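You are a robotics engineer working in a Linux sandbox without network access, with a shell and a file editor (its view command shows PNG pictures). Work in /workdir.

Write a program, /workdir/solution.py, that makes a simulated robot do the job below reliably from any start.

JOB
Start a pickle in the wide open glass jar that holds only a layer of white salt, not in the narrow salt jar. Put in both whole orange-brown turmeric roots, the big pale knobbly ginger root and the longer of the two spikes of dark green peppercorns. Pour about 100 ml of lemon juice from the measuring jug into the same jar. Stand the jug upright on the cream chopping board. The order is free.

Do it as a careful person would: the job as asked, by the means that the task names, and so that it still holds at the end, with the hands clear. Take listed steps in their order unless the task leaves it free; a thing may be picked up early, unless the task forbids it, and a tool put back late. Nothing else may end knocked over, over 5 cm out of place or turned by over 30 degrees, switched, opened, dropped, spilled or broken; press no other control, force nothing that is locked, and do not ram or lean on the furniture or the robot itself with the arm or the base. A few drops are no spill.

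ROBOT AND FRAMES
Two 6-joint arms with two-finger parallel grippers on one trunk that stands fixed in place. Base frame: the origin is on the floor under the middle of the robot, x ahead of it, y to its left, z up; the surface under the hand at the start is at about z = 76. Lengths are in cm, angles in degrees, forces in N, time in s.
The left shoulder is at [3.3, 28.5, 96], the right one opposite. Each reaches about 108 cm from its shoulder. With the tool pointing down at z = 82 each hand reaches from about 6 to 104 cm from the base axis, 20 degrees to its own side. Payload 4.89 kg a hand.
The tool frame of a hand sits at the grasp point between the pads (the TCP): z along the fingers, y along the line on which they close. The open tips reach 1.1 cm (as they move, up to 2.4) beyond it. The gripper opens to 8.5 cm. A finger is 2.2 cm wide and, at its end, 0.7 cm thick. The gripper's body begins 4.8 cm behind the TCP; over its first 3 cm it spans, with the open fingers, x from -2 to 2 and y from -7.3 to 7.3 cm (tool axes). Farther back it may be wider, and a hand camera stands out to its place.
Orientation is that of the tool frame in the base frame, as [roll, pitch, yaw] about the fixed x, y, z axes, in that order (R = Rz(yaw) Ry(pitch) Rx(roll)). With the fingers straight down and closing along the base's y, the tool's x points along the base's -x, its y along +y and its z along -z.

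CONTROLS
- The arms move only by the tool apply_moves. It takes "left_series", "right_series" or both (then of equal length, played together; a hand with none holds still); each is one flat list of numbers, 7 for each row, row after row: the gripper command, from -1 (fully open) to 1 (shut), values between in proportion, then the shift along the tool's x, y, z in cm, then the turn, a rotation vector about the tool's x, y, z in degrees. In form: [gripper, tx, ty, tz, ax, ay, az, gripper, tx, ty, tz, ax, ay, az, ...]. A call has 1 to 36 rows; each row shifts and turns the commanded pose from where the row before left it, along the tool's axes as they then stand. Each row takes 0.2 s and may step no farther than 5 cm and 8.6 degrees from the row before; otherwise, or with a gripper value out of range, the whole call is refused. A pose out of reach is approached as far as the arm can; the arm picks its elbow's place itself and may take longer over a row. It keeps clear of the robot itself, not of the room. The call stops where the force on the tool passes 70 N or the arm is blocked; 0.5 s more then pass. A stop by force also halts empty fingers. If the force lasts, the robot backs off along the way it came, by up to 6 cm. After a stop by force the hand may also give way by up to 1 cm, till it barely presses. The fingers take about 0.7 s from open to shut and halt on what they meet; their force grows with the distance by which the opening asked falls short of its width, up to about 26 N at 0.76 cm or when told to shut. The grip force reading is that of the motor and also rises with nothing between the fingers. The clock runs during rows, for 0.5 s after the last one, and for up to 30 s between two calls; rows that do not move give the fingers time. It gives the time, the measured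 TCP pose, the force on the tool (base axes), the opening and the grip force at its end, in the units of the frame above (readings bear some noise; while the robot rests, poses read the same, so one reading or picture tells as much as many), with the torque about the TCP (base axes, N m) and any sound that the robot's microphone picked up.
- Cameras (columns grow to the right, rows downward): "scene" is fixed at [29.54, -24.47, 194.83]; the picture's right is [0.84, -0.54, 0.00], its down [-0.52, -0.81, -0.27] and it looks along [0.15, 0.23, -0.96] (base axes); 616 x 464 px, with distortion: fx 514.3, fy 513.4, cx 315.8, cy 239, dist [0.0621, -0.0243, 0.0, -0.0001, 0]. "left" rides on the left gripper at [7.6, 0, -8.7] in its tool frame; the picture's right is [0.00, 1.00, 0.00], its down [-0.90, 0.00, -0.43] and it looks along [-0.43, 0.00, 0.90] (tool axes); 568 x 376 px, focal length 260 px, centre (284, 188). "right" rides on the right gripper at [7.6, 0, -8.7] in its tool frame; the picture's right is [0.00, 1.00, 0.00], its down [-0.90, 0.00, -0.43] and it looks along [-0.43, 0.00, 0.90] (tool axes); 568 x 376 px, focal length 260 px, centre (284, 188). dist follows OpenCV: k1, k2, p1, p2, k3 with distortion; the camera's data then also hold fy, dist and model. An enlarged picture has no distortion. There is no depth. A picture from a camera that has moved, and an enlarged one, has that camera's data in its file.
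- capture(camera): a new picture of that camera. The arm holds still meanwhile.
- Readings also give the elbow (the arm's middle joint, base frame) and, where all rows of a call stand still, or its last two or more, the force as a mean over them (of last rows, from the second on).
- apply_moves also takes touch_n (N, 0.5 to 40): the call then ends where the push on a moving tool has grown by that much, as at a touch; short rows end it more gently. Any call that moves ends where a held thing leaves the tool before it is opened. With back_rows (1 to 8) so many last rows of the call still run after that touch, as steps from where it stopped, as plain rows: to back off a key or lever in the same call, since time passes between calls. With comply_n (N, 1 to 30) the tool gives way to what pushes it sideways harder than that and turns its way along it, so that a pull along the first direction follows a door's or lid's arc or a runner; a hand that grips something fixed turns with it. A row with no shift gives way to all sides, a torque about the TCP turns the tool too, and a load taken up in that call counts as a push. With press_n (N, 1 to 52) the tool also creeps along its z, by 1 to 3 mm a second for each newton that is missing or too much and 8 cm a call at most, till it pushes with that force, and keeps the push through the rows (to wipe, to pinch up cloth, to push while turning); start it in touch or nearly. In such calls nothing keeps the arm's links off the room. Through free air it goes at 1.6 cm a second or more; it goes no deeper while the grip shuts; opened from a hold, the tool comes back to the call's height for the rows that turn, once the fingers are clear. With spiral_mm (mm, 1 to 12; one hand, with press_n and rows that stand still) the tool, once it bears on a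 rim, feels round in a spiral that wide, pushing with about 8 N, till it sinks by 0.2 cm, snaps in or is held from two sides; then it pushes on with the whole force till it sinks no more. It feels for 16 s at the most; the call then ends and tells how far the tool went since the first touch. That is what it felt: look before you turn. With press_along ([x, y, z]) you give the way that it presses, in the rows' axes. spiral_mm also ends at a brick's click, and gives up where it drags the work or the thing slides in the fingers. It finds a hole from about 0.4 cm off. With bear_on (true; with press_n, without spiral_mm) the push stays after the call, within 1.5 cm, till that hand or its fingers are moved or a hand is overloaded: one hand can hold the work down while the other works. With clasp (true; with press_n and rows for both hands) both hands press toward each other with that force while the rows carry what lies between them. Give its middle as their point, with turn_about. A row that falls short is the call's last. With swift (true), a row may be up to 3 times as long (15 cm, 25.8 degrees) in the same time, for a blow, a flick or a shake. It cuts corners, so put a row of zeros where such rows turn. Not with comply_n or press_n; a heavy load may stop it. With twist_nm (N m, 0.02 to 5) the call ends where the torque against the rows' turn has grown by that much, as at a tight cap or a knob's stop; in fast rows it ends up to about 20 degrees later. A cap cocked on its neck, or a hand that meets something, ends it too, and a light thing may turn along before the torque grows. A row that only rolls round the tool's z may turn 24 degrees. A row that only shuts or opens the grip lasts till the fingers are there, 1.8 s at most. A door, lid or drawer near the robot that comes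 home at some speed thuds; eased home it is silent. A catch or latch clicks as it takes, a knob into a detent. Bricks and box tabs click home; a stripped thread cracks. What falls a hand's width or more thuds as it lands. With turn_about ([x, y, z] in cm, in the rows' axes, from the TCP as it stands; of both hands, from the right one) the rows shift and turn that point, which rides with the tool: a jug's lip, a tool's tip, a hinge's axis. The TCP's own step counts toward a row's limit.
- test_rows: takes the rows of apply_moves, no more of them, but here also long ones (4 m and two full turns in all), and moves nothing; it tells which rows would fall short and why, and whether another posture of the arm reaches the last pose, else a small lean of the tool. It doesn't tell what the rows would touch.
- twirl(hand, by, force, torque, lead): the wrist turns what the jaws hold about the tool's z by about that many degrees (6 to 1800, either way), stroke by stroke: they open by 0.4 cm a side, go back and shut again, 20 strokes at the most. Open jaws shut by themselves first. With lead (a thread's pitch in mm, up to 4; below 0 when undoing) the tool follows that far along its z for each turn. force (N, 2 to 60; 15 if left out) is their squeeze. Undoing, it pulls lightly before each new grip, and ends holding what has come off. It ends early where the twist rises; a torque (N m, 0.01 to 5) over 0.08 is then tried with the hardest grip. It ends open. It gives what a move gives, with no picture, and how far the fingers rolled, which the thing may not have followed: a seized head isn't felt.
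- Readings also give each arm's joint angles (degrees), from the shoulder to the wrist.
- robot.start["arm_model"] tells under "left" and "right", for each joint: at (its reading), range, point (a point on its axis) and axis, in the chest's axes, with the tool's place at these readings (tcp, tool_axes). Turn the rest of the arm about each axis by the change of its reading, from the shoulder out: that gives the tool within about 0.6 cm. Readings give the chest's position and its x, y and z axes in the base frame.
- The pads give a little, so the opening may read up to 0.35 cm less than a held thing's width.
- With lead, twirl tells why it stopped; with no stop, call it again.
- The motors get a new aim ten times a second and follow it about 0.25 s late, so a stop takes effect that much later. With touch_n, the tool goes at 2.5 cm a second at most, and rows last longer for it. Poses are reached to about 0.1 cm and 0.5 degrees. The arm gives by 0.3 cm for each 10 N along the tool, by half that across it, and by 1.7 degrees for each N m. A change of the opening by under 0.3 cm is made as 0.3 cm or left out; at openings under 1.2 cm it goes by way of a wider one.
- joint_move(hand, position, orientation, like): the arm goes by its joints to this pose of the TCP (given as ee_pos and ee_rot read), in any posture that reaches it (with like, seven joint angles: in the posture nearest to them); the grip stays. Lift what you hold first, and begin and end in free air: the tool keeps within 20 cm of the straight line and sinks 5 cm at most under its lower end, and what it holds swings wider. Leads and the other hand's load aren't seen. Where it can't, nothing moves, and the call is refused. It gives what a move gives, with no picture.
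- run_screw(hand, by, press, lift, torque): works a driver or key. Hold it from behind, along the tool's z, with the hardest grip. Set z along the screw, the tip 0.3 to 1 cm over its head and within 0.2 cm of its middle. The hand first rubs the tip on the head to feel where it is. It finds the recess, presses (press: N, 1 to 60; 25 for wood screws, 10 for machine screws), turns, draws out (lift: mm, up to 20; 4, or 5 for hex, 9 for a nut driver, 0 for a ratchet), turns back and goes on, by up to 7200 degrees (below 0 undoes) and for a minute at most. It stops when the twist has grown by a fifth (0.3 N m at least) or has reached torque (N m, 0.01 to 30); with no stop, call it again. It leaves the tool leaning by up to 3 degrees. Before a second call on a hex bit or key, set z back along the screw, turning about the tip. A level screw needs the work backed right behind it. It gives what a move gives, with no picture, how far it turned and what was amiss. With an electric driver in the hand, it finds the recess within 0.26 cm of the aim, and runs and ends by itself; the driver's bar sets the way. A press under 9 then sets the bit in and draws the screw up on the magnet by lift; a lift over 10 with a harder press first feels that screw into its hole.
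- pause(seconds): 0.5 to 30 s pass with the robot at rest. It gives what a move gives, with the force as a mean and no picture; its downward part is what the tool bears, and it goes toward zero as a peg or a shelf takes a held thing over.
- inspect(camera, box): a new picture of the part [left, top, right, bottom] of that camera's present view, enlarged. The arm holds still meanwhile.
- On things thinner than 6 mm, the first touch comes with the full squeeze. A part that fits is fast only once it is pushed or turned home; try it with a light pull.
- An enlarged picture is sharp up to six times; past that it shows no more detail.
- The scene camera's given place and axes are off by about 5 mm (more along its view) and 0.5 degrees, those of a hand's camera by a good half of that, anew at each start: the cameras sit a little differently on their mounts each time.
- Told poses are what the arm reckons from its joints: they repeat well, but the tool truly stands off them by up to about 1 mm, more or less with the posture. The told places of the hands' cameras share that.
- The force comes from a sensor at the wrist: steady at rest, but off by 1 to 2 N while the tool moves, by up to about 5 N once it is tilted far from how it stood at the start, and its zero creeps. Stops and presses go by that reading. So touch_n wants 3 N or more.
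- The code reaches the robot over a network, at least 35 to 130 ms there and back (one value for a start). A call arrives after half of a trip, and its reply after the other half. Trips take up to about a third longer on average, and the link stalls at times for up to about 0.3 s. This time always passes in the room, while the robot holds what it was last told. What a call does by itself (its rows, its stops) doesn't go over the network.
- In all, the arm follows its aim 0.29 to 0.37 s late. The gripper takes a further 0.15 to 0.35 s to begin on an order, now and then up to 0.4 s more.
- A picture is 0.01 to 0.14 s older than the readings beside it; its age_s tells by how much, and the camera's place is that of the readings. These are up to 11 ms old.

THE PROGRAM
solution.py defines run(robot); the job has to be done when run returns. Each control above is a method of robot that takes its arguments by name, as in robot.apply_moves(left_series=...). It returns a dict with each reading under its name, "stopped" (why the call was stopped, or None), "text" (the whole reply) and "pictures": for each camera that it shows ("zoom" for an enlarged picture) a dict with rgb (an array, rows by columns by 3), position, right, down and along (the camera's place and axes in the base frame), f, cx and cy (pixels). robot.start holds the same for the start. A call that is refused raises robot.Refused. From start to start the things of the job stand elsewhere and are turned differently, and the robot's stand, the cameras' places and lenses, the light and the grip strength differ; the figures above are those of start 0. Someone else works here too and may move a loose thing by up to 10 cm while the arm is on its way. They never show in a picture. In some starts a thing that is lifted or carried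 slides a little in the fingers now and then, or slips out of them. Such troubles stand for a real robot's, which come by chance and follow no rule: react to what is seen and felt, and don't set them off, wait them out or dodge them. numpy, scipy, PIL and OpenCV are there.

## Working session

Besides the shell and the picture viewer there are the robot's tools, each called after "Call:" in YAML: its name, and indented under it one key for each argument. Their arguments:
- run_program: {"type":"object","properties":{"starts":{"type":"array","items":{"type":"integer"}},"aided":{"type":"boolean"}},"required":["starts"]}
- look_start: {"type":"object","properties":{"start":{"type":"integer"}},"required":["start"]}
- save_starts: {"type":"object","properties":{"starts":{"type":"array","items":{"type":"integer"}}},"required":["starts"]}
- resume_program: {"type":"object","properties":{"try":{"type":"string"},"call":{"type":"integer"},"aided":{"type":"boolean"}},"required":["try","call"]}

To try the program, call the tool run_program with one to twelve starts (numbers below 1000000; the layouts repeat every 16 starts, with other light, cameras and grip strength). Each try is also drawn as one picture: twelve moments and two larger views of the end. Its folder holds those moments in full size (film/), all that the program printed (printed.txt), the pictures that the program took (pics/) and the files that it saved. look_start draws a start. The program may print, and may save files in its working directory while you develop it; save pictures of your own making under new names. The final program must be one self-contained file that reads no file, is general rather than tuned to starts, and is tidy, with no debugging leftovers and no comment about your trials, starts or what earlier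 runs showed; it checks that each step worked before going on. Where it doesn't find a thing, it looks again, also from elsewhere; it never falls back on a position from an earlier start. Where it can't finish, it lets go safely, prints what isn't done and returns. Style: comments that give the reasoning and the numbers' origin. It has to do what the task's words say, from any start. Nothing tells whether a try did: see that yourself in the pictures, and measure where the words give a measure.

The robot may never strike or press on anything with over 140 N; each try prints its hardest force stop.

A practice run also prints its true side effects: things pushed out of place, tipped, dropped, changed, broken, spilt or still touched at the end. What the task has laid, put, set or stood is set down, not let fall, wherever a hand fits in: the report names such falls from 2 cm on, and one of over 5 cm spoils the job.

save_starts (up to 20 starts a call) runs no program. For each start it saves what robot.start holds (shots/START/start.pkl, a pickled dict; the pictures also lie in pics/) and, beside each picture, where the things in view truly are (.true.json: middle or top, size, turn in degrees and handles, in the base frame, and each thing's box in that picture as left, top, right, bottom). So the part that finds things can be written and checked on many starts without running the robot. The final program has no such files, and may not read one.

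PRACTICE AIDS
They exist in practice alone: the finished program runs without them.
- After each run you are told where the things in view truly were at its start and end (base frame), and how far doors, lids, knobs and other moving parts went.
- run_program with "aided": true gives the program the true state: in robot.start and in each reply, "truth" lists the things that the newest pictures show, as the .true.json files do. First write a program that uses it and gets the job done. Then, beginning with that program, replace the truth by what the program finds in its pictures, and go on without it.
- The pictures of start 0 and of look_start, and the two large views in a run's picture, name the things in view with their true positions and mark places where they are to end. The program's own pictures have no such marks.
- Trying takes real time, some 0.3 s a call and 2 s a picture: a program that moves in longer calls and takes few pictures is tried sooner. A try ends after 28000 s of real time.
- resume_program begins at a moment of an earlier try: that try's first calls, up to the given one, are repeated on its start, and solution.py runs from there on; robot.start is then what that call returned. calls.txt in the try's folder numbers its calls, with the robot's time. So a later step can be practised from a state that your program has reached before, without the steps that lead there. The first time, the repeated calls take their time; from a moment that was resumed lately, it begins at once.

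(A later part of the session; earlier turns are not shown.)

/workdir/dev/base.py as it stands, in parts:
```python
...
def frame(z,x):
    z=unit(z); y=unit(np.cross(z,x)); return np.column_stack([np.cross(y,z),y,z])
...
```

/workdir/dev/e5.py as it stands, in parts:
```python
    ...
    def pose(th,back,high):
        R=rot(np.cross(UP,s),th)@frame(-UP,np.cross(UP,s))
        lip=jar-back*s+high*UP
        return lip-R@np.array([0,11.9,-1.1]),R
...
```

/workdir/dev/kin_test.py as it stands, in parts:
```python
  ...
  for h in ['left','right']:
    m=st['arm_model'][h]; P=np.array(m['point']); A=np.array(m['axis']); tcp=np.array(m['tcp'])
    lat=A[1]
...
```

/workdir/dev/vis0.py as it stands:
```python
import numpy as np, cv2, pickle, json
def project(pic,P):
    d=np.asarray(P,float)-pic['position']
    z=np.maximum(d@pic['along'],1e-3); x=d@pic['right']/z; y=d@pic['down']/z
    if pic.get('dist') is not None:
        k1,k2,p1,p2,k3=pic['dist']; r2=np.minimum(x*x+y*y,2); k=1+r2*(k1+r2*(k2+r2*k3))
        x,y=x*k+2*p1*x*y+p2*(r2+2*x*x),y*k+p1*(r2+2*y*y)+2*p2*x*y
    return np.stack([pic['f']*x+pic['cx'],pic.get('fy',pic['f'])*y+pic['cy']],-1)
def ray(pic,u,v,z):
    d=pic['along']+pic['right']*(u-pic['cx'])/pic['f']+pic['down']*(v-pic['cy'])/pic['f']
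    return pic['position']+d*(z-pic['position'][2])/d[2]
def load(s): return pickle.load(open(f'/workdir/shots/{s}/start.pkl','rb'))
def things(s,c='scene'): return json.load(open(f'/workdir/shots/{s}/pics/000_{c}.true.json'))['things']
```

View /workdir/v/a.png

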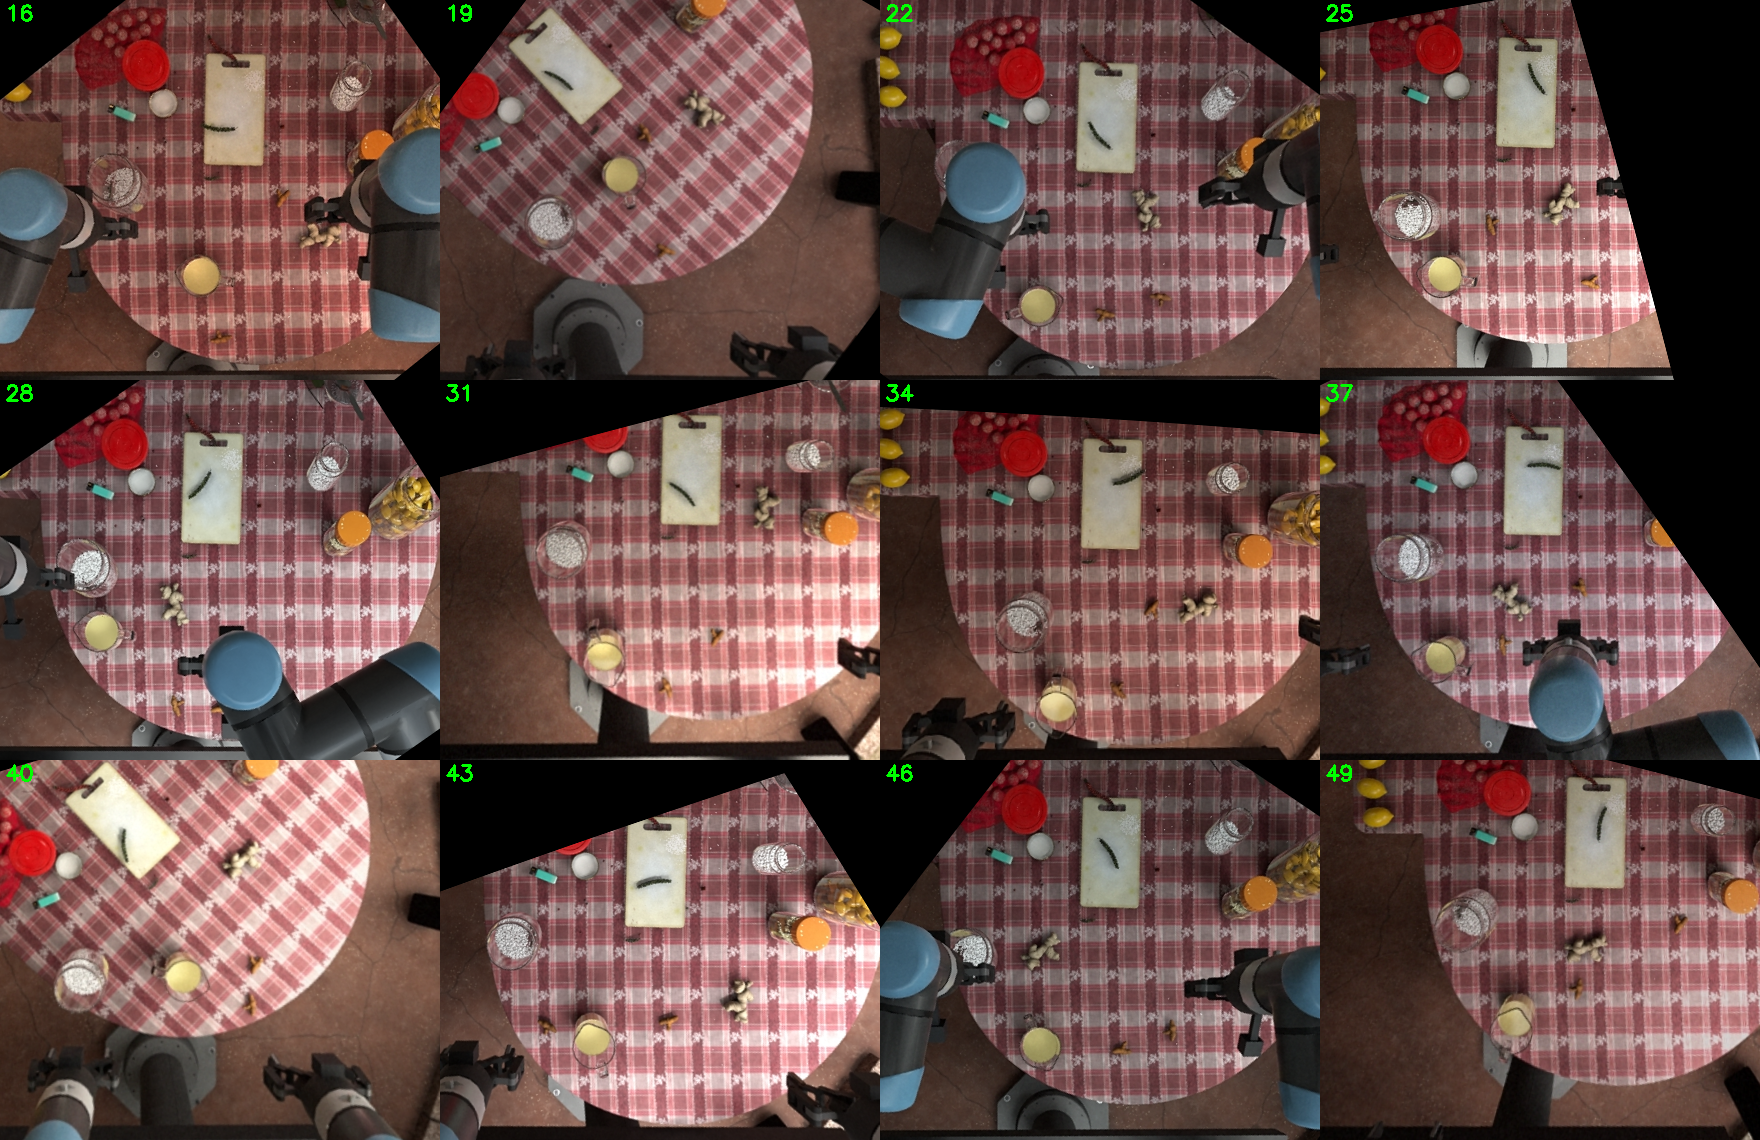

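```bash
cd /workdir; cat > dev/t.py <<'E'
exec(open('dev/vis0.py').read())
np.set_printoptions(precision=2,suppress=True,linewidth=200)
def flat(p,z=77,res=.25):
    X,Y=np.meshgrid(np.arange(110,15,-res),np.arange(45,-65,-res),indexing='ij')
    uv=project(p,np.stack([X,Y,X*0+z],-1)).astype(np.float32)
    return cv2.remap(p['rgb'],uv[...,0]-.5,uv[...,1]-.5,cv2.INTER_LINEAR)
ims=[]
for s in (16,31,37,46):
    m=flat(load(s)['pictures']['scene']); L=np.log(cv2.GaussianBlur(m.astype(np.float32),(0,0),.8)+4)
    yel=L[...,1]-L[...,2]; red=L[...,0]-L[...,1]
    g=lambda a,lo,hi: cv2.applyColorMap(np.clip((a-lo)/(hi-lo)*255,0,255).astype(np.uint8),cv2.COLORMAP_TURBO)
    ims.append(np.vstack([g(yel,-.3,.7),g(red,-.2,.9)]))
cv2.imwrite('v/a.png',np.hstack(ims))
# stats
R={}
for s in range(56):
  st=load(s)
  for c in ('scene','left','right'):
    p=st['pictures'][c]; L=np.log(cv2.GaussianBlur(p['rgb'].astype(np.float32),(0,0),.7)+4)
    F=np.stack([L[...,1]-L[...,2],L[...,0]-L[...,1],L[...,1]],-1)
    def samp(P):
        uv=project(p,P).astype(int); ok=(uv[:,0]>=0)&(uv[:,1]>=0)&(uv[:,0]<F.shape[1])&(uv[:,1]<(F.shape[0] if c=='scene' else 225))
        return F[uv[ok,1],uv[ok,0]],ok.mean()
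    rng=np.random.default_rng(0)
    for t in things(s,c):
        n=t['name']; C=np.array(t.get('centre',t.get('top')),float)
        if n not in('measuring jug','chopping board','wide jar','ginger root','turmeric root','green pepper spike'): continue
        if n!='chopping board' and 'box' not in t: continue
        a=rng.uniform(0,6.28,1500); ring=lambda r0,r1,z:np.stack([C[0]+np.cos(a)*rng.uniform(r0,r1,1500),C[1]+np.sin(a)*rng.uniform(r0,r1,1500),a*0+z],-1)
        cl,k=samp(np.array([.7,.7,1])*ring(8,20,76)+np.array([.3*60,.3*-15,0]))
        if len(cl)<300: continue
        ref=np.array([np.median(cl[:,0]),np.percentile(cl[:,1],25),np.percentile(cl[:,2],80)])
        f,k=samp(ring(0,{'measuring jug':2,'chopping board':5.5,'wide jar':3,'ginger root':2.5}.get(n,1.5),81.5 if n=='measuring jug' else 77.3))
        if k<1: continue
        if n in('ginger root','turmeric root'): f=f[f[:,0]>np.percentile(f[:,0],60)]
        if n=='green pepper spike': f=f[f[:,2]<np.percentile(f[:,2],15)]
        R.setdefault(n,[]).append(np.median(f,0)-ref); R.setdefault('ref',[]).append(ref)
for n,v in R.items(): print(n,len(v)); print(np.percentile(v,[3,10,50,90,97],axis=0).T)
E
python3 dev/t.py
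```

```text
turmeric root 273
[[ 0.28  0.43  0.57  0.68  0.74]
 [ 0.18  0.2   0.24  0.3   0.34]
 [-1.1  -0.86 -0.51 -0.29 -0.19]]
ref 844
[[-0.1  -0.06 -0.01  0.04  0.07]
 [-0.01  0.04  0.16  0.22  0.26]
 [ 4.67  4.76  4.95  5.21  5.33]]
wide jar 148
[[-0.    0.    0.01  0.03  0.03]
 [-0.16 -0.15 -0.13 -0.09 -0.07]
 [ 0.04  0.09  0.24  0.4   0.44]]
ginger root 140
[[ 0.19  0.2   0.22  0.25  0.27]
 [-0.08 -0.07 -0.04 -0.01  0.02]
 [-0.81 -0.63 -0.18  0.04  0.09]]
green pepper spike 75
[[ 0.04  0.11  0.3   0.41  0.46]
 [-0.21 -0.18 -0.08 -0.03  0.16]
 [-1.52 -1.41 -1.23 -0.88 -0.26]]
measuring jug 151
[[ 0.31  0.37  0.43  0.45  0.46]
 [-0.12 -0.11 -0.08 -0.05 -0.04]
 [ 0.01  0.04  0.19  0.31  0.4 ]]
chopping board 57
[[ 0.01  0.01  0.02  0.04  0.04]
 [-0.08 -0.05 -0.04 -0.03 -0.03]
 [-0.01  0.    0.04  0.06  0.08]]
```

View /workdir/v/a.png

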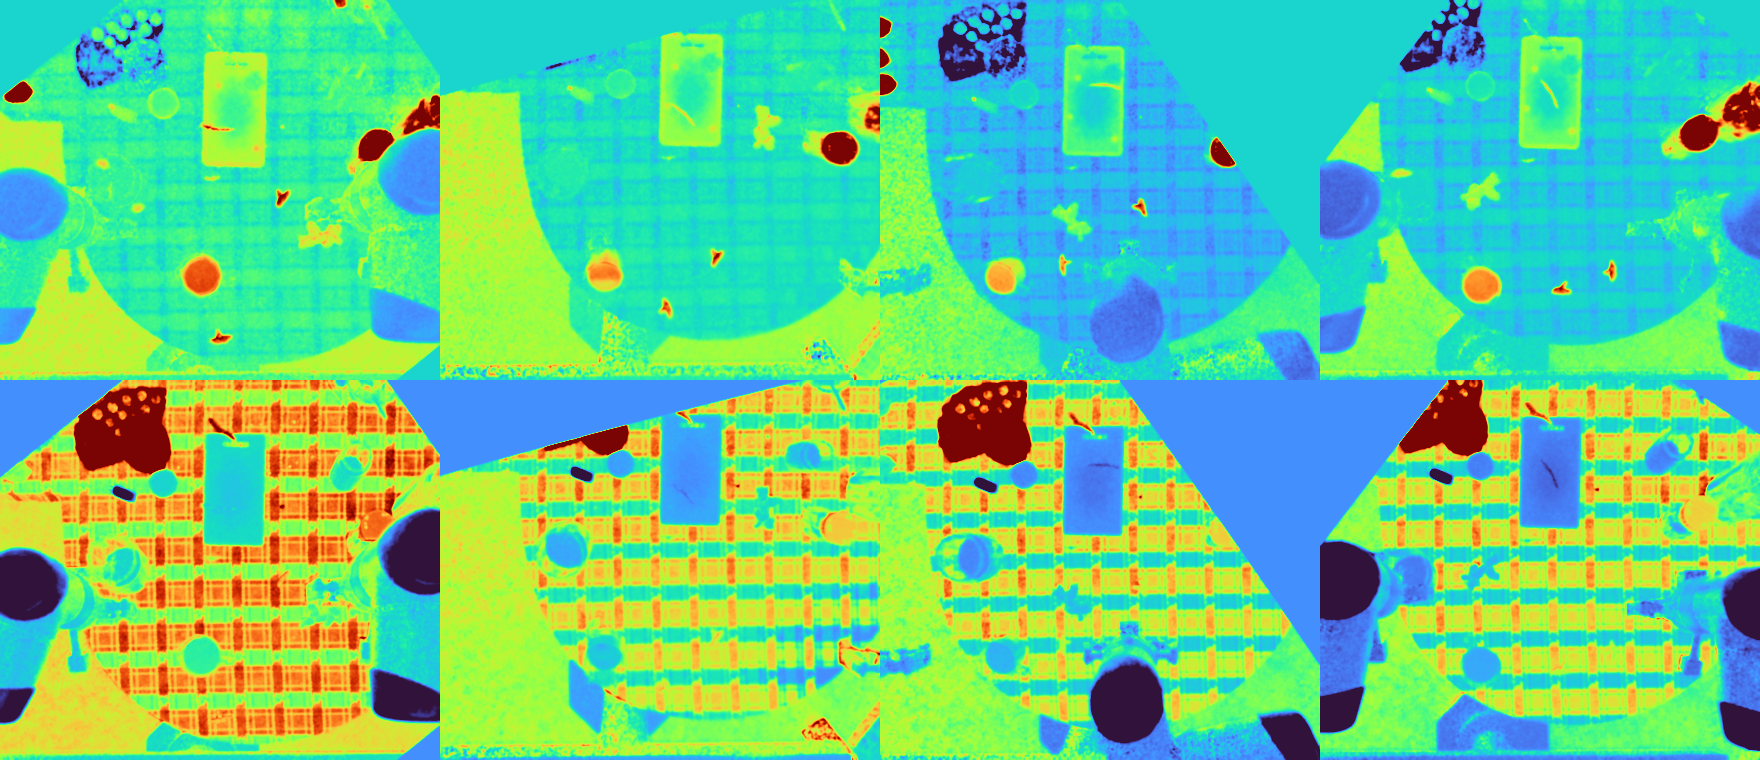

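```bash
cd /workdir; cat > dev/p1_head.py <<'E'
"""Start a pickle: roots and pepper spike into the wide jar, 100 ml of juice after them,
then the jug onto the chopping board.

Lengths are in cm, angles in degrees. One arm works while the other is parked. The scene
camera tells roughly where things are; the working hand's camera measures each of them
again just before it is touched, since it may have been moved in the meantime.
"""
from dataclasses import dataclass
from itertools import product

import cv2
import numpy as np
from scipy.optimize import least_squares
from scipy.spatial.transform import Rotation

# ------------------------------------------------------------------ sizes of the things
# Measured on side views of the things. Heights count from a thing's own foot.

TABLE = 76.0
BOARD_TOP = TABLE + 0.8
BOARD_SIZE = (24.3, 13.1)
JAR_RADIUS, JAR_MOUTH, JAR_RIM = 6.05, 5.05, TABLE + 15.2   # outside, inside the neck, top
JUG_HEIGHT, JUG_RADIUS = 11.6, 4.8
JUG_LIP, JUG_HANDLE = 5.6, 8.2      # from the axis to the spout's tip and the handle's back
THICKNESS = {"turmeric": 1.7, "spike": 1.2, "ginger": 2.9}

# Pinched across its handle, the full jug pivots between the pads. So the hand comes from
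# above and clamps the handle's back and the wall behind it: the weight then bears on the
# pads' faces. The inner fingertip stays 2.5 cm over the 300 ml mark.
JUG_HOLD_BACK, JUG_HOLD_UP, JUG_HOLD_GAP = 6.3, 10.5, 4.0

WANTED_ML = 100.0


class Trouble(Exception):
    """A step did not work; the text says what was seen or felt."""

E
cat > dev/p2_kin.py <<'E'

# ------------------------------------------------------------------------------- poses
# A pose is [x, y, z, lean x, lean y, yaw]. The yaw is the heading of the tool's -x (away
# from its camera) with the fingers down; the lean then swings the fingers toward that
# level direction. Such poses interpolate linearly, and a held jug stays upright at lean 0.

UP = np.array([0.0, 0.0, 1.0])
FINGERS_DOWN = np.diag([-1.0, 1.0, -1.0])


def heading(angle):
    return np.stack([np.cos(np.radians(angle)), np.sin(np.radians(angle))], -1)


def bearing(vector):
    return np.degrees(np.arctan2(vector[1], vector[0]))


def wrap(angle):
    return (angle + 180.0) % 360.0 - 180.0


def apart(a, b):
    return np.linalg.norm(np.asarray(a)[..., :2] - np.asarray(b)[..., :2], axis=-1)


def make_pose(xy, z, yaw, lean=(0.0, 0.0)):
    return np.array([xy[0], xy[1], z, lean[0], lean[1], yaw], float)


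def raised(pose, by):
    return pose + [0, 0, by, 0, 0, 0]


def at_height(xy, z):
    return np.concatenate([xy, np.broadcast_to(z, np.shape(xy)[:-1])[..., None]], -1)


def axes_of(poses):
    """The tool's axes, as columns, for one pose or many."""
    zero = np.zeros_like(poses[..., 5])
    lean = Rotation.from_rotvec(np.stack([poses[..., 4], -poses[..., 3], zero], -1), degrees=True)
    yaw = Rotation.from_rotvec(np.stack([zero, zero, poses[..., 5]], -1), degrees=True)
    return (lean * yaw).as_matrix() @ FINGERS_DOWN


def pose_from(position, axes):
    z = axes[:, 2]
    lean = z[:2] / max(np.hypot(*z[:2]), 1e-9) * np.degrees(np.arccos(np.clip(-z[2], -1, 1)))
    back = Rotation.from_rotvec([-lean[1], lean[0], 0], degrees=True).apply(-axes[:, 0])
    return make_pose(position, position[2], bearing(back), lean)


def to_base(poses, points):
    """Points given in the tool's frame, in the base frame."""
    return points @ np.swapaxes(axes_of(poses), -1, -2) + poses[..., None, :3]


def to_tool(pose, points):
    return (points - pose[:3]) @ axes_of(pose)


def along_path(waypoints, step, turn, eased=False):
    """Poses from the first waypoint to the last, at most step cm and turn degrees apart."""
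    waypoints = np.array(waypoints)
    change = np.diff(waypoints, axis=0)
    turned = np.linalg.norm(change[:, 3:5], axis=1) + np.abs(change[:, 5])
    cost = np.maximum(np.linalg.norm(change[:, :3], axis=1) / step, turned / turn) + 1e-6
    marks = np.concatenate([[0], np.cumsum(cost)])
    ramp = np.array([0.1, 0.3, 0.5, 0.7, 0.9] if eased else [])     # a second up to speed
    cruise = np.ones(max(int(np.ceil(marks[-1] - 2 * ramp.sum())), 1))
    done = np.cumsum(np.concatenate([[0], ramp, cruise, ramp[::-1]]))
    return np.stack([np.interp(done / done[-1] * marks[-1], marks, w) for w in waypoints.T], 1)


# ---------------------------------------------------------------------- reach and room
# Link lengths and joint ranges are those of robot.start["arm_model"]. The left arm is the
# mirror image of the right one.

HANDS = ("left", "right")
SHOULDER = {"left": np.array([6.0, 42.0, 96.0]), "right": np.array([6.0, -42.0, 96.0])}
UPPER_ARM, FOREARM, WRIST_SIDE, WRIST_LINK, HAND_LENGTH = 42.5, 39.2, 13.4, 10.0, 24.2
# The ranges less a margin, which also keeps off the stretched elbow and the straight wrist.
JOINT_LOW = np.array([-100, -70, 8, -55, 12, -170])
JOINT_HIGH = np.array([120, 100, 155, 262, 168, 170])
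PARKED = {"left": make_pose((30, 54), 118, 0), "right": make_pose((30, -54), 118, 0)}
LINK_RADIUS = 6.0


def solve_arm(hand, poses):
    """Joint angles (NaN out of reach) and points along the arm, from the shoulder out."""
    mirror = np.array([1, -1 if hand == "left" else 1, 1])
    axes = axes_of(poses)
    x, z = axes[..., 0] * mirror, axes[..., 2] * mirror
    wrist = (poses[:, :3] - SHOULDER[hand]) * mirror - HAND_LENGTH * z

    def dot(a, b):
        return np.sum(a * b, -1)

    with np.errstate(invalid="ignore"):
        q1 = np.arctan2(wrist[:, 1], wrist[:, 0]) - np.arcsin(WRIST_SIDE / apart(wrist, [0, 0]))
        out = at_height(heading(np.degrees(q1)), 0.0)
        side = np.cross(UP, out)
        pitch = np.arctan2(-dot(z, out), -z[:, 2])
        link = out * np.cos(pitch)[:, None] - UP * np.sin(pitch)[:, None]
        end = wrist - WRIST_LINK * link - WRIST_SIDE * side
        q3 = np.arccos((dot(end, end) - UPPER_ARM ** 2 - FOREARM ** 2) / (2 * UPPER_ARM * FOREARM))
    q2 = (np.arctan2(dot(end, out), end[:, 2])
          - np.arctan2(FOREARM * np.sin(q3), UPPER_ARM + FOREARM * np.cos(q3)))
    q5 = np.arccos(np.clip(dot(z, side), -1, 1))
    q6 = np.arctan2(dot(np.cross(x, link), z), -dot(link, x))
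    elbow = UPPER_ARM * (out * np.sin(q2)[:, None] + UP * np.cos(q2)[:, None])
    points = [elbow * k + WRIST_SIDE * side for k in np.linspace(0, 1, 5)]
    points += [elbow + (end - elbow) * k for k in np.linspace(0, 1, 5)]
    points += [end + WRIST_SIDE * side, wrist]
    return (np.degrees(np.stack([q1, q2, q3, q2 + q3 - pitch, q5, q6], 1)),
            np.stack(points, 1) * mirror + SHOULDER[hand])


def joint_slack(joints):
    """Degrees left to the nearest limit, pose by pose; negative out of reach."""
    return np.nan_to_num(np.minimum(joints - JOINT_LOW, JOINT_HIGH - joints).min(1), nan=-90.0)


def slack(hand, *poses):
    return joint_slack(solve_arm(hand, np.array(poses))[0]).min()


def lean_out(hand, pose):
    """The pose with the fingers leant away from the shoulder as far as the reach needs."""
    outward = heading(bearing(pose[:3] - SHOULDER[hand]))
    tries = pose + np.arange(0, 45, 5)[:, None] * [0, 0, 0, *outward, 0]
    bent = np.nan_to_num(solve_arm(hand, tries)[0][:, 2]) > JOINT_LOW[2] + 15
    return tries[np.argmax(bent)]


def fingertip(gap):
    """How far the tips reach beyond the TCP: they swing forward as they close."""
    return np.interp(gap, [2.0, 3.5, 5.5, 8.5], [2.4, 2.3, 2.0, 1.1])


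def hand_points(gap):
    """Points on the gripper's outline in the tool frame (measured with the other camera)."""
    half, tip = gap / 2, fingertip(gap)
    corners = np.array([[1.1, half + 0.7, tip], [1.1, half + 1.4, tip - 0.8],
                        [1.2, half + 1.4, tip - 4.0], [1.4, half + 3.1, tip - 4.9],
                        [1.2, 6.3 + 0.2 * half, tip - 9.3]])
    finger = np.concatenate([np.linspace(a, b, 4) for a, b in zip(corners, corners[1:])])
    rings = [at_height(3.9 * heading(np.arange(0, 360, 45)), z) for z in (-10, -14, -18)]
    boxes = [[x, y, z] for y in (-1.7, 1.7)
             for x, z in ((-5.6, -8.3), (-5.6, -12.3), (6.3, -9.3), (8.8, -8.2), (10, -10.6))]
    palm = [[x, y, -4.8] for x in (-2, 2) for y in (-2, 0, 2)]
    return np.concatenate([finger * [i, j, 1] for i in (-1, 1) for j in (-1, 1)]
                          + rings + [boxes, palm])


def room(hand, poses, carried, obstacles):
    """Pose by pose, the least distance of the arm and of what it carries (points in the
    tool frame) from the obstacles (upright cylinders: x, y, radius, top) and the robot."""
    links = np.nan_to_num(solve_arm(hand, poses)[1])
    moving = to_base(poses, carried)
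    points = np.concatenate([moving, links[:, 7:]], 1)
    radius = np.repeat([0.0, LINK_RADIUS], [moving.shape[1], links.shape[1] - 7])
    least = links[:, 7:, 2].min(1) - LINK_RADIUS - TABLE - 3     # low things lie about
    for x, y, size, top in obstacles:
        aside, above = apart(points, [x, y]) - size, points[..., 2] - top
        distance = np.where((aside > 0) & (above > 0), np.hypot(aside, above),
                            np.maximum(aside, above))
        least = np.minimum(least, (distance - radius).min(1))
    other = HANDS[hand == "left"]
    idle = np.concatenate([solve_arm(other, PARKED[other][None])[1][0],
                           to_base(PARKED[other], np.outer([0, -8, -16], UP))])
    to_idle = np.linalg.norm(points[:, ::3, None] - idle, axis=-1).min((1, 2)) - 2.5 * LINK_RADIUS
    to_own = np.linalg.norm(moving[:, ::2, None] - links[:, None, :10], axis=-1).min((1, 2))
    to_trunk = moving[..., 0].min(1) - 12.0
    return np.min([least, to_idle, to_own - LINK_RADIUS, to_trunk], axis=0)


def find_route(hand, start, goal, carried, obstacles, upright=False):
    """Waypoints of a free way from start to goal, or None. It is tried straight, then
    higher up, then round the side; the wrist turns whichever way its range allows."""
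    across = np.array([*heading(bearing(goal - start) + 90), 0, 0, 0, 0])
    turn = wrap(goal[5] - start[5])
    for side, rise, spin in product((0, 8, -8, 16, -16, 26, -26), (None, 0, 7, 14),
                                    (turn, turn - np.copysign(360, turn))):
        end = np.append(goal[:5], start[5] + spin)
        middle = (start + end) / 2 + side * across
        between = [middle]
        if rise is not None:
            height = max(start[2], end[2]) + rise
            between = [raised(p, height - p[2]) for p in (start, middle, end)]
        route = [start, *(p if upright else lean_out(hand, p) for p in between), end]
        poses = along_path(route, 2.5, 8.0)
        joints = solve_arm(hand, poses)[0]
        spare = joint_slack(joints)
        if spare.min() < min(0, spare[0]) or not np.abs(np.diff(joints, axis=0)).max() < 25:
            continue
        # 3 cm of room on the way; near the ends no more than the ends have themselves.
        free = room(hand, poses, carried, obstacles)
        near = [f - 0.3 + 0.15 * np.linalg.norm(poses[:, :3] - p[:3], axis=1)
                for f, p in ((free[0], start), (free[-1], end))]
        if np.all(free >= np.minimum(3.0, np.minimum(*near))):
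            return route
    return None

E
cat > dev/p3_vis.py <<'E'

# ------------------------------------------------------------------------------ seeing

YELLOW, RED, LIGHT = 0, 1, 2


class View:
    """A picture as three tints: log G/B (yellow), log R/G (red) and log G (light).

    The tints count from white. The cloth's red checks serve as the reference, which takes
    out the light and the camera's colour cast: they are 0.42 redder than white, 0.04 less
    yellow and 0.65 darker. What is out of sight or behind the fingers reads NaN.
    """

    def __init__(self, picture, hidden=()):
        self.camera = picture
        self.position = np.asarray(picture["position"], float)
        self.rgb = picture["rgb"].astype(np.float32)
        red, green, blue = cv2.split(np.log(cv2.GaussianBlur(self.rgb, (0, 0), 0.7) + 4))
        self.tints = np.dstack([green - blue, red - green, green])
        pinkness = red - 2 * green + blue
        checks = (pinkness > 0.27) & (pinkness < 0.8) & (green > 3.2)
        if checks.mean() > 0.01:
            self.tints -= np.median(self.tints[checks], axis=0) - np.float32([-0.04, 0.42, -0.65])
        blind = np.zeros(green.shape, np.uint8)
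        for points in hidden:
            cv2.fillConvexPoly(blind, cv2.convexHull(self.pixels(points).astype(np.int32)), 1)
        self.tints[blind > 0] = np.nan

    def pixels(self, points):
        camera, offset = self.camera, points - self.position
        depth = np.maximum(offset @ camera["along"], 0.5)
        x, y = offset @ camera["right"] / depth, offset @ camera["down"] / depth
        if camera.get("dist") is not None:
            k1, k2, p1, p2, k3 = camera["dist"]
            r2 = np.minimum(x * x + y * y, 1.5)
            k = 1 + r2 * (k1 + r2 * (k2 + r2 * k3))
            x, y = (x * k + 2 * p1 * x * y + p2 * (r2 + 2 * x * x),
                    y * k + 2 * p2 * x * y + p1 * (r2 + 2 * y * y))
        return np.stack([camera["f"] * x + camera["cx"],
                         camera.get("fy", camera["f"]) * y + camera["cy"]], -1)

    def sample(self, points):
        """The tints at a two-dimensional array of points."""
        where = (self.pixels(points) - 0.5).astype(np.float32)
        return cv2.remap(self.tints, where, None, cv2.INTER_LINEAR, borderValue=(np.nan,) * 3)

    def slide(self, xy, z_from, z_to):
        """Where the line of sight through a point passes another height."""
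        eye = self.position
        return eye[:2] + (xy - eye[:2]) * (eye[2] - z_to) / (eye[2] - z_from)


class Chart:
    """A view redrawn as seen from straight above, true to scale at one height."""

    def __init__(self, view, z, centre, half, cell):
        steps = np.arange(-half, half + cell / 2, cell)
        self.xy = np.stack(np.meshgrid(steps, steps, indexing="ij"), -1) + centre[:2]
        self.cell = cell
        self.yellow, self.red, self.light = cv2.split(view.sample(at_height(self.xy, z)))
        self.seen = np.isfinite(self.light)
        self.checks = (self.red - self.yellow > 0.27) & (self.red - self.yellow < 0.8)

    def morph(self, mask, operation, diameter):
        size = 2 * max(round(diameter / self.cell / 2), 1) + 1
        disc = cv2.getStructuringElement(cv2.MORPH_ELLIPSE, (size, size))
        return cv2.morphologyEx(mask.astype(np.uint8), operation, disc) > 0

    def blobs(self, mask, smallest, largest):
        """The connected patches of a mask whose area in cm^2 lies in a range."""
        count, labels, stats, _ = cv2.connectedComponentsWithStats(mask.astype(np.uint8))
        return [labels == i for i in range(1, count)
                if smallest < stats[i, cv2.CC_STAT_AREA] * self.cell ** 2 < largest]

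    def halo(self, blob, width):
        return self.morph(blob, cv2.MORPH_DILATE, 2 * width) & ~blob


@dataclass
class Board:
    centre: np.ndarray
    yaw: float

    def covers(self, xy, margin=0.0):
        local = (xy - self.centre) @ heading(np.array([self.yaw, self.yaw + 90])).T
        return np.all(np.abs(local) < np.array(BOARD_SIZE) / 2 + margin, axis=-1)


@dataclass
class Solid:
    """A root or the spike, lying: its outline as seen from above and what it lies on."""
    kind: str
    points: np.ndarray
    floor: float

    @property
    def centre(self):
        return self.points.mean(0)


def find_board(view, centre, half):
    """Match a pale rectangle with cloth round it; hidden parts count neither way."""
    chart = Chart(view, BOARD_TOP, centre, half + 15, 0.25)
    pale = (chart.red < 0.1) & (chart.red > -0.2) & (chart.light > -0.8) & (chart.yellow < 0.36)
    pale &= (chart.yellow > 0.07) | chart.morph(pale, cv2.MORPH_OPEN, 6.0)
    vote = pale.astype(np.float32) - chart.checks
    steps = np.arange(-15, 15.1, chart.cell)
    grid = np.stack(np.meshgrid(steps, steps, indexing="ij"), -1)

    def match(yaw):
        board = Board(np.zeros(2), yaw)
        inside, out_to = board.covers(grid), board.covers(grid, 1.5)
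        score = cv2.filter2D(vote, -1, (2.0 * inside - out_to) / inside.sum(),
                             borderType=cv2.BORDER_CONSTANT)
        return score.max(), yaw, np.argmax(score)

    rough = max(map(match, range(0, 180, 6)))[1]
    score, yaw, index = max(map(match, range(rough - 4, rough + 5)))
    return Board(chart.xy.reshape(-1, 2)[index], yaw) if score > 0.4 else None


# Area in cm^2 and length in cm. The short spike is 4 cm long, the wanted one 9 cm.
SOLID_SIZE = {"turmeric": (3.5, 14, 3.5, 7.5), "spike": (3.5, 17, 6.3, 12),
              "ginger": (22, 58, 8.5, 14)}


def find_solids(view, kind, centre, half, board, cell):
    """The things of a kind that lie on the cloth or the board, nearest to centre first."""
    height = TABLE + THICKNESS[kind] / 2
    chart = Chart(view, height, centre, half + 6, cell)
    yellow, red, light = chart.yellow, chart.red, chart.light
    on_board = board.covers(view.slide(chart.xy, height, BOARD_TOP), 0.3) if board else ~chart.seen
    if kind == "turmeric":
        mask = (yellow > 0.33) & (red > 0.17)
    elif kind == "spike":
        mask = (light < -0.75) & (red < 0.14) & (yellow > 0.08)
    else:
        mask = (yellow > 0.11) & (yellow < 0.45) & (red < 0.2) & (~on_board | (red > 0.06))
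    mask = chart.morph(chart.morph(mask, cv2.MORPH_CLOSE, 0.4), cv2.MORPH_OPEN, 0.4)
    smallest, largest, shortest, longest = SOLID_SIZE[kind]
    found = []
    for blob in chart.blobs(mask, smallest, largest):
        points = chart.xy[blob]
        length = 2 * cv2.minEnclosingCircle(points.astype(np.float32))[1]
        # Pickles, slices in dishes and the floor have like colours, but no cloth round them.
        around = chart.halo(blob, 2.0)
        on_table = np.mean((chart.checks | on_board)[around]) > 0.3
        if shortest < length < longest and on_table and chart.seen[chart.halo(blob, 0.3)].all():
            floor = BOARD_TOP if np.mean(on_board[blob]) > 0.4 else TABLE
            found.append(Solid(kind, view.slide(points, height, height + floor - TABLE), floor))
    return sorted(found, key=lambda solid: apart(solid.centre, centre))


def find_juice(view, centre, half):
    """Rough places of the jug, from the pale yellow disc in it (lemons are far yellower)."""
    chart = Chart(view, TABLE + 5, centre, half + 6, 0.25)
    mask = (chart.yellow > 0.3) & (chart.yellow < 0.65) & (chart.red < 0.15) & (chart.light > -0.6)
    blobs = chart.blobs(chart.morph(mask, cv2.MORPH_OPEN, 3.0), 20, 110)
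    return [chart.xy[blob].mean(0) for blob in sorted(blobs, key=np.sum, reverse=True)]


def find_salt(view, centre, half, board):
    """Rough places of jars with salt, the widest white patch first."""
    chart = Chart(view, TABLE + 1, centre, half + 6, 0.25)
    white = (np.abs(chart.red) < 0.09) & (np.abs(chart.yellow) < 0.08) & (chart.light > -0.6)
    if board:
        white &= ~board.covers(chart.xy, 1.0)
    solid = chart.morph(chart.morph(white, cv2.MORPH_CLOSE, 0.6), cv2.MORPH_OPEN, 4.0)
    blobs = [blob for blob in chart.blobs(solid, 20, 120)
             if np.mean(chart.checks[chart.halo(blob, 3.0)]) > 0.15]
    return [chart.xy[blob].mean(0) for blob in sorted(blobs, key=np.sum, reverse=True)]


def find_pickle_jars(view, centre, half):
    """Tall bystanders, by their orange lid or yellow filling, as cylinders to keep off."""
    chart = Chart(view, TABLE + 11, centre, half + 10, 0.25)
    mask = chart.morph(chart.morph(chart.yellow > 0.7, cv2.MORPH_CLOSE, 1.0), cv2.MORPH_OPEN, 3.0)
    cylinders = []
    for blob in chart.blobs(mask, 25, 400):
        middle, radius = cv2.minEnclosingCircle(chart.xy[blob].astype(np.float32))
        cylinders.append((*middle, radius + 1.0, TABLE + (21 if radius > 5.5 else 15)))
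    return cylinders

E
cat > dev/tv.py <<'E'
import sys,time
for f in ('p1_head','p2_kin','p3_vis'): exec(open(f'/workdir/dev/{f}.py').read())
exec(open('dev/vis0.py').read())
np.set_printoptions(precision=2,suppress=True,linewidth=200)
C=np.array([62.,-10]); H=45
NAME={'turmeric':'turmeric root','spike':'green pepper spike','ginger':'ginger root'}
refs=[]
for s in range(56):
    t0=time.time()
    v=View(load(s)['pictures']['scene']); T=things(s)
    tr=lambda n:[np.array(t.get('centre',t.get('top'))[:2]) for t in T if t['name']==n]
    b=find_board(v,C,H); out=f'{s}: '
    out+='board '+(f"{apart(b.centre,tr('chopping board')[0]):.1f}/{b.yaw}" if b and tr('chopping board') else 'NONE')
    for k in NAME:
        F=find_solids(v,k,C,H,b,.2); out+=f' | {k} '+','.join(f"{min([apart(f.centre,p) for p in tr(NAME[k])]+[99]):.1f}({len(f.points)*.04:.0f})" for f in F)
    out+=' | jug '+','.join(f"{min([apart(f,p) for p in tr('measuring jug')]+[99]):.1f}" for f in find_juice(v,C,H))
    S=find_salt(v,C,H,b)
    out+=' | salt '+','.join(f"{min([apart(f,p) for p in tr('wide jar')]+[99]):.0f}" for f in S)
    out+=' | pj '+' '.join(f'{x:.0f},{y:.0f},{r:.0f}' for x,y,r,_ in find_pickle_jars(v,C,H))
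    if tr('wide jar'):
        ch=Chart(v,77,tr('wide jar')[0],2.5,.25); refs.append([np.median(ch.yellow),np.median(ch.red),np.median(ch.light)])
    print(out)
print(np.nanpercentile(refs,[5,25,50,75,95],axis=0).T, time.time()-t0)
E
python3 dev/tv.py
```

```text
0: board 0.4/0 | turmeric 0.4(6),0.4(6),73.1(4),75.8(12) | spike  | ginger 0.4(35) | jug 1.2 | salt 1,24 | pj 81,35,4 88,36,4 94,36,4
1: board 2.1/-1 | turmeric 0.5(5),1.1(6) | spike  | ginger 1.3(35),40.8(24) | jug 0.6 | salt 2,48,61,24 | pj 78,-54,5
2: board 1.2/0 | turmeric 0.6(6),0.7(6) | spike 0.4(5) | ginger 0.3(32) | jug 1.2 | salt 1,58,32 | pj 69,-45,5
3: board 1.6/45 | turmeric 1.2(6),0.8(6) | spike  | ginger 0.9(32) | jug 1.6 | salt 2,29 | pj 109,-18,5
4: board 1.1/0 | turmeric 0.7(5),0.4(6) | spike  | ginger 0.9(36) | jug 2.1 | salt 55,1,24 | pj 78,-49,5 94,31,4 107,32,4
5: board 0.1/0 | turmeric 0.4(7),0.3(5) | spike 0.8(6) | ginger 0.3(34),20.7(44) | jug 0.9 | salt 1,52,24 | pj 73,-40,5
6: board 1.5/-2 | turmeric 1.2(6),0.5(5) | spike 0.8(4),44.9(4) | ginger 1.3(34),34.6(23) | jug 0.4 | salt 2,66,25 | pj 67,-45,5
7: board 0.6/0 | turmeric 0.7(5),0.4(6),56.8(12),62.4(8),69.1(11) | spike 0.1(4) | ginger 0.7(33),41.2(22) | jug 1.4 | salt 1,29,67 | pj 68,-44,4 86,36,4 92,37,4 99,36,4
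8: board 0.7/45 | turmeric 1.7(7),1.7(6) | spike  | ginger 1.7(33) | jug 1.7 | salt 1,28 | pj 110,-19,5
9: board 1.6/0 | turmeric 1.2(6),0.2(6) | spike 0.9(4) | ginger 1.0(36) | jug 1.9 | salt 1,64,34 | pj 89,44,7
10: board 1.3/-1 | turmeric 0.3(6),0.9(7) | spike 0.8(7) | ginger 1.4(32),43.2(22) | jug 1.7 | salt 1,36,70,35 | pj 74,-55,5
11: board 2.1/0 | turmeric 1.2(7),1.0(7) | spike  | ginger 0.8(34) | jug 1.1 | salt 3,23,51 | pj 
12: board 0.5/0 | turmeric 1.6(6),1.2(5) | spike  | ginger 2.0(34) | jug 0.4 | salt 1,41,26,64 | pj 69,-41,5
13: board 0.7/0 | turmeric 0.4(7),0.7(6) | spike 0.8(7) | ginger 0.5(36) | jug 1.3 | salt 1,65,28 | pj 68,-49,5
14: board 1.3/0 | turmeric 1.0(6),0.6(5) | spike 40.9(5) | ginger 1.2(33) | jug 1.3 | salt 0,68,47,32 | pj 73,-44,5
15: board 0.7/0 | turmeric 1.1(5),1.3(4) | spike 1.3(4) | ginger 0.9(35),26.1(22) | jug 0.8 | salt 1,41,25,52,63 | pj 74,-49,5
16: board 1.2/0 | turmeric 1.8(7),1.2(6),68.9(7) | spike  | ginger 1.5(36) | jug 1.1 | salt 61,2,25 | pj 71,-46,5 79,-61,4
17: board 1.0/0 | turmeric 0.3(6) | spike  | ginger 0.4(29) | jug 0.3 | salt 63,0,24,62,51,40 | pj 101,27,4 108,26,4
18: board 0.9/0 | turmeric 0.2(5),70.1(13),73.9(8) | spike 0.4(5) | ginger 0.6(30),42.7(23) | jug  | salt 1,32,59 | pj 68,-45,4
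19: board 2.4/43 | turmeric 2.2(5),1.4(6) | spike  | ginger 1.4(36) | jug 1.3 | salt 2,28 | pj 107,-18,5
20: board 1.0/0 | turmeric 0.8(5),0.9(5) | spike  | ginger 1.1(34),33.7(24) | jug 0.5 | salt 52,2,26,63 | pj 79,-50,5 95,31,4 109,32,4
21: board 1.3/0 | turmeric 0.9(5),1.0(4) | spike  | ginger 0.7(35) | jug 2.1 | salt 2,23,61 | pj 73,-39,4
22: board 2.2/0 | turmeric 1.2(5),1.5(6),75.2(6) | spike  | ginger 1.9(34) | jug 0.2 | salt 65,24 | pj 82,39,4 88,41,4 95,40,4
23: board 1.7/0 | turmeric 1.4(5),1.0(6),56.6(11),69.4(7) | spike  | ginger 1.8(30) | jug 1.9 | salt 66,2,27 | pj 82,38,4 88,40,4 95,39,4
24: board 1.6/45 | turmeric 0.9(6),0.5(6),47.8(7) | spike  | ginger 1.3(36),42.6(22) | jug 0.8 | salt 1,27 | pj 109,-18,5
25: board 2.0/0 | turmeric 1.8(7),1.4(7) | spike 1.7(5) | ginger 2.1(35),41.1(22) | jug 2.7 | salt 46,2,34 | pj 
26: board 1.1/-1 | turmeric 0.2(7),0.4(7) | spike 0.5(6) | ginger 1.0(36),42.8(22) | jug 1.7 | salt 1,69,36 | pj 74,-55,5
27: board 1.1/0 | turmeric 0.8(6),0.5(5) | spike 0.8(4) | ginger 0.3(30) | jug 1.0 | salt 2,64,23 | pj 68,-39,5 75,-52,6
28: board 1.7/0 | turmeric 1.3(5) | spike  | ginger 2.0(35),45.4(22) | jug 2.3 | salt 3,63,27 | pj 70,-40,5
29: board 1.3/0 | turmeric 0.3(6),0.6(5) | spike 1.0(6) | ginger 0.7(35) | jug 0.9 | salt 1,67,29 | pj 68,-49,5
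30: board 0.3/0 | turmeric 0.4(6),0.9(4),82.5(11) | spike  | ginger 0.7(32) | jug 1.1 | salt 1,69,33,38 | pj 81,-58,6 87,37,4 94,38,4 100,38,4
31: board 1.6/0 | turmeric 1.7(4) | spike  | ginger 1.5(34) | jug 0.6 | salt 1,25,63 | pj 74,-50,5
32: board 1.2/0 | turmeric 0.7(7),0.9(7) | spike 1.3(5) | ginger 1.2(35) | jug 1.7 | salt 0,59,23 | pj 68,-44,5 75,-58,6
33: board 1.3/1 | turmeric 1.2(6),0.4(7) | spike 0.3(4),38.5(4) | ginger 0.4(34) | jug 1.0 | salt 2,48,62,24 | pj 77,-55,5
34: board 0.8/0 | turmeric 0.3(6),0.2(5),70.6(8),78.9(7) | spike 0.2(6) | ginger 0.6(31) | jug  | salt 1,60,32 | pj 68,-45,5 76,-60,5
35: board 1.8/42 | turmeric 1.5(6),1.1(7) | spike 0.7(7) | ginger 1.1(30),44.8(23) | jug 0.8 | salt 3,28 | pj 
36: board 2.5/0 | turmeric 2.3(5),2.0(5) | spike  | ginger 2.3(31) | jug 4.0 | salt 3,23,61 | pj 
37: board 1.6/0 | turmeric 0.9(6),1.2(4) | spike 1.4(4) | ginger 1.7(34) | jug 1.3 | salt 59,2,49,22 | pj 87,39,4 100,40,4
38: board 3.2/0 | turmeric 2.3(5),2.6(6),74.6(6) | spike  | ginger 3.0(34),34.2(23) | jug 1.7 | salt 4,64,23 | pj 67,-43,5
39: board 0.9/0 | turmeric 0.4(6),1.0(6),70.4(10) | spike  | ginger 0.1(33) | jug 1.9 | salt 1,68,29 | pj 88,39,4 94,39,4
40: board 1.7/45 | turmeric 1.7(5),1.3(5) | spike  | ginger  | jug 1.1 | salt 2,27 | pj 
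41: board 1.0/-1 | turmeric 0.6(7),1.3(6) | spike 1.1(5) | ginger 1.0(35),41.4(24) | jug 0.7 | salt 1,42,66 | pj 74,-41,5
42: board 1.5/0 | turmeric 1.5(5),1.4(6) | spike 1.4(5) | ginger 0.8(31) | jug 0.3 | salt 2,46,69,35,40 | pj 71,-55,5
43: board 0.7/-1 | turmeric 1.1(7),1.4(6) | spike 1.3(6) | ginger 2.2(31) | jug 0.9 | salt 1,67,25 | pj 
44: board 2.1/0 | turmeric  | spike  | ginger 0.7(32) | jug 2.3 | salt 2,61,24 | pj 68,-39,5
45: board 0.8/0 | turmeric 1.1(6),0.9(5) | spike 1.2(6) | ginger 29.7(57),0.2(33) | jug 1.3 | salt 1,34,68,30 | pj 69,-50,5
46: board 1.1/0 | turmeric 0.9(6),0.9(6) | spike 1.6(4) | ginger 1.1(37),43.3(22) | jug 0.9 | salt 49,69,3,33 | pj 74,-45,5 79,-56,5
47: board 2.3/0 | turmeric 2.0(6),1.6(6),81.2(4),83.9(8),86.0(7) | spike 1.8(4) | ginger 55.1(54),2.2(34) | jug 1.9 | salt 53,3,24 | pj 73,-48,5
48: board 0.6/0 | turmeric 0.9(7),0.5(7) | spike 0.6(5) | ginger 0.2(36),18.2(25) | jug 0.5 | salt 1,60 | pj 69,-45,5 75,-55,5
49: board 0.5/-1 | turmeric 1.7(5),1.4(6) | spike  | ginger 1.2(31) | jug  | salt 1,26,65 | pj 96,26,4 109,27,4
50: board 0.8/0 | turmeric 0.6(5),69.9(14),73.8(11),77.9(13) | spike 1.0(4) | ginger 1.2(32) | jug  | salt 1,31,59 | pj 67,-45,5 74,-60,5
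51: board 0.7/45 | turmeric 0.7(6),0.5(6) | spike  | ginger 0.6(35) | jug 1.3 | salt 1,29 | pj 
52: board 0.4/0 | turmeric 0.2(6),0.3(6) | spike 0.5(6) | ginger 0.4(35) | jug 1.7 | salt 62,0,62,24,46 | pj 78,-50,5
53: board 1.4/0 | turmeric 0.7(6),1.0(5) | spike  | ginger 1.1(34) | jug 2.0 | salt 2,23,56 | pj 73,-39,5 90,41,4 102,42,4
54: board 0.9/0 | turmeric 0.1(6),0.6(5) | spike 0.5(4),45.1(5) | ginger 0.7(33),37.4(52) | jug  | salt 1,66,25 | pj 68,-45,4
55: board 1.8/0 | turmeric 1.4(6),1.2(6),57.3(7),69.9(4) | spike  | ginger 1.5(34) | jug 2.5 | salt 1,42,67,28 | pj 67,-44,5 74,-59,6
[[-0.02 -0.01 -0.    0.    0.02]
 [-0.04 -0.02 -0.01  0.    0.03]
 [-0.1   0.08  0.13  0.23  0.33]] 0.4277513027191162
```

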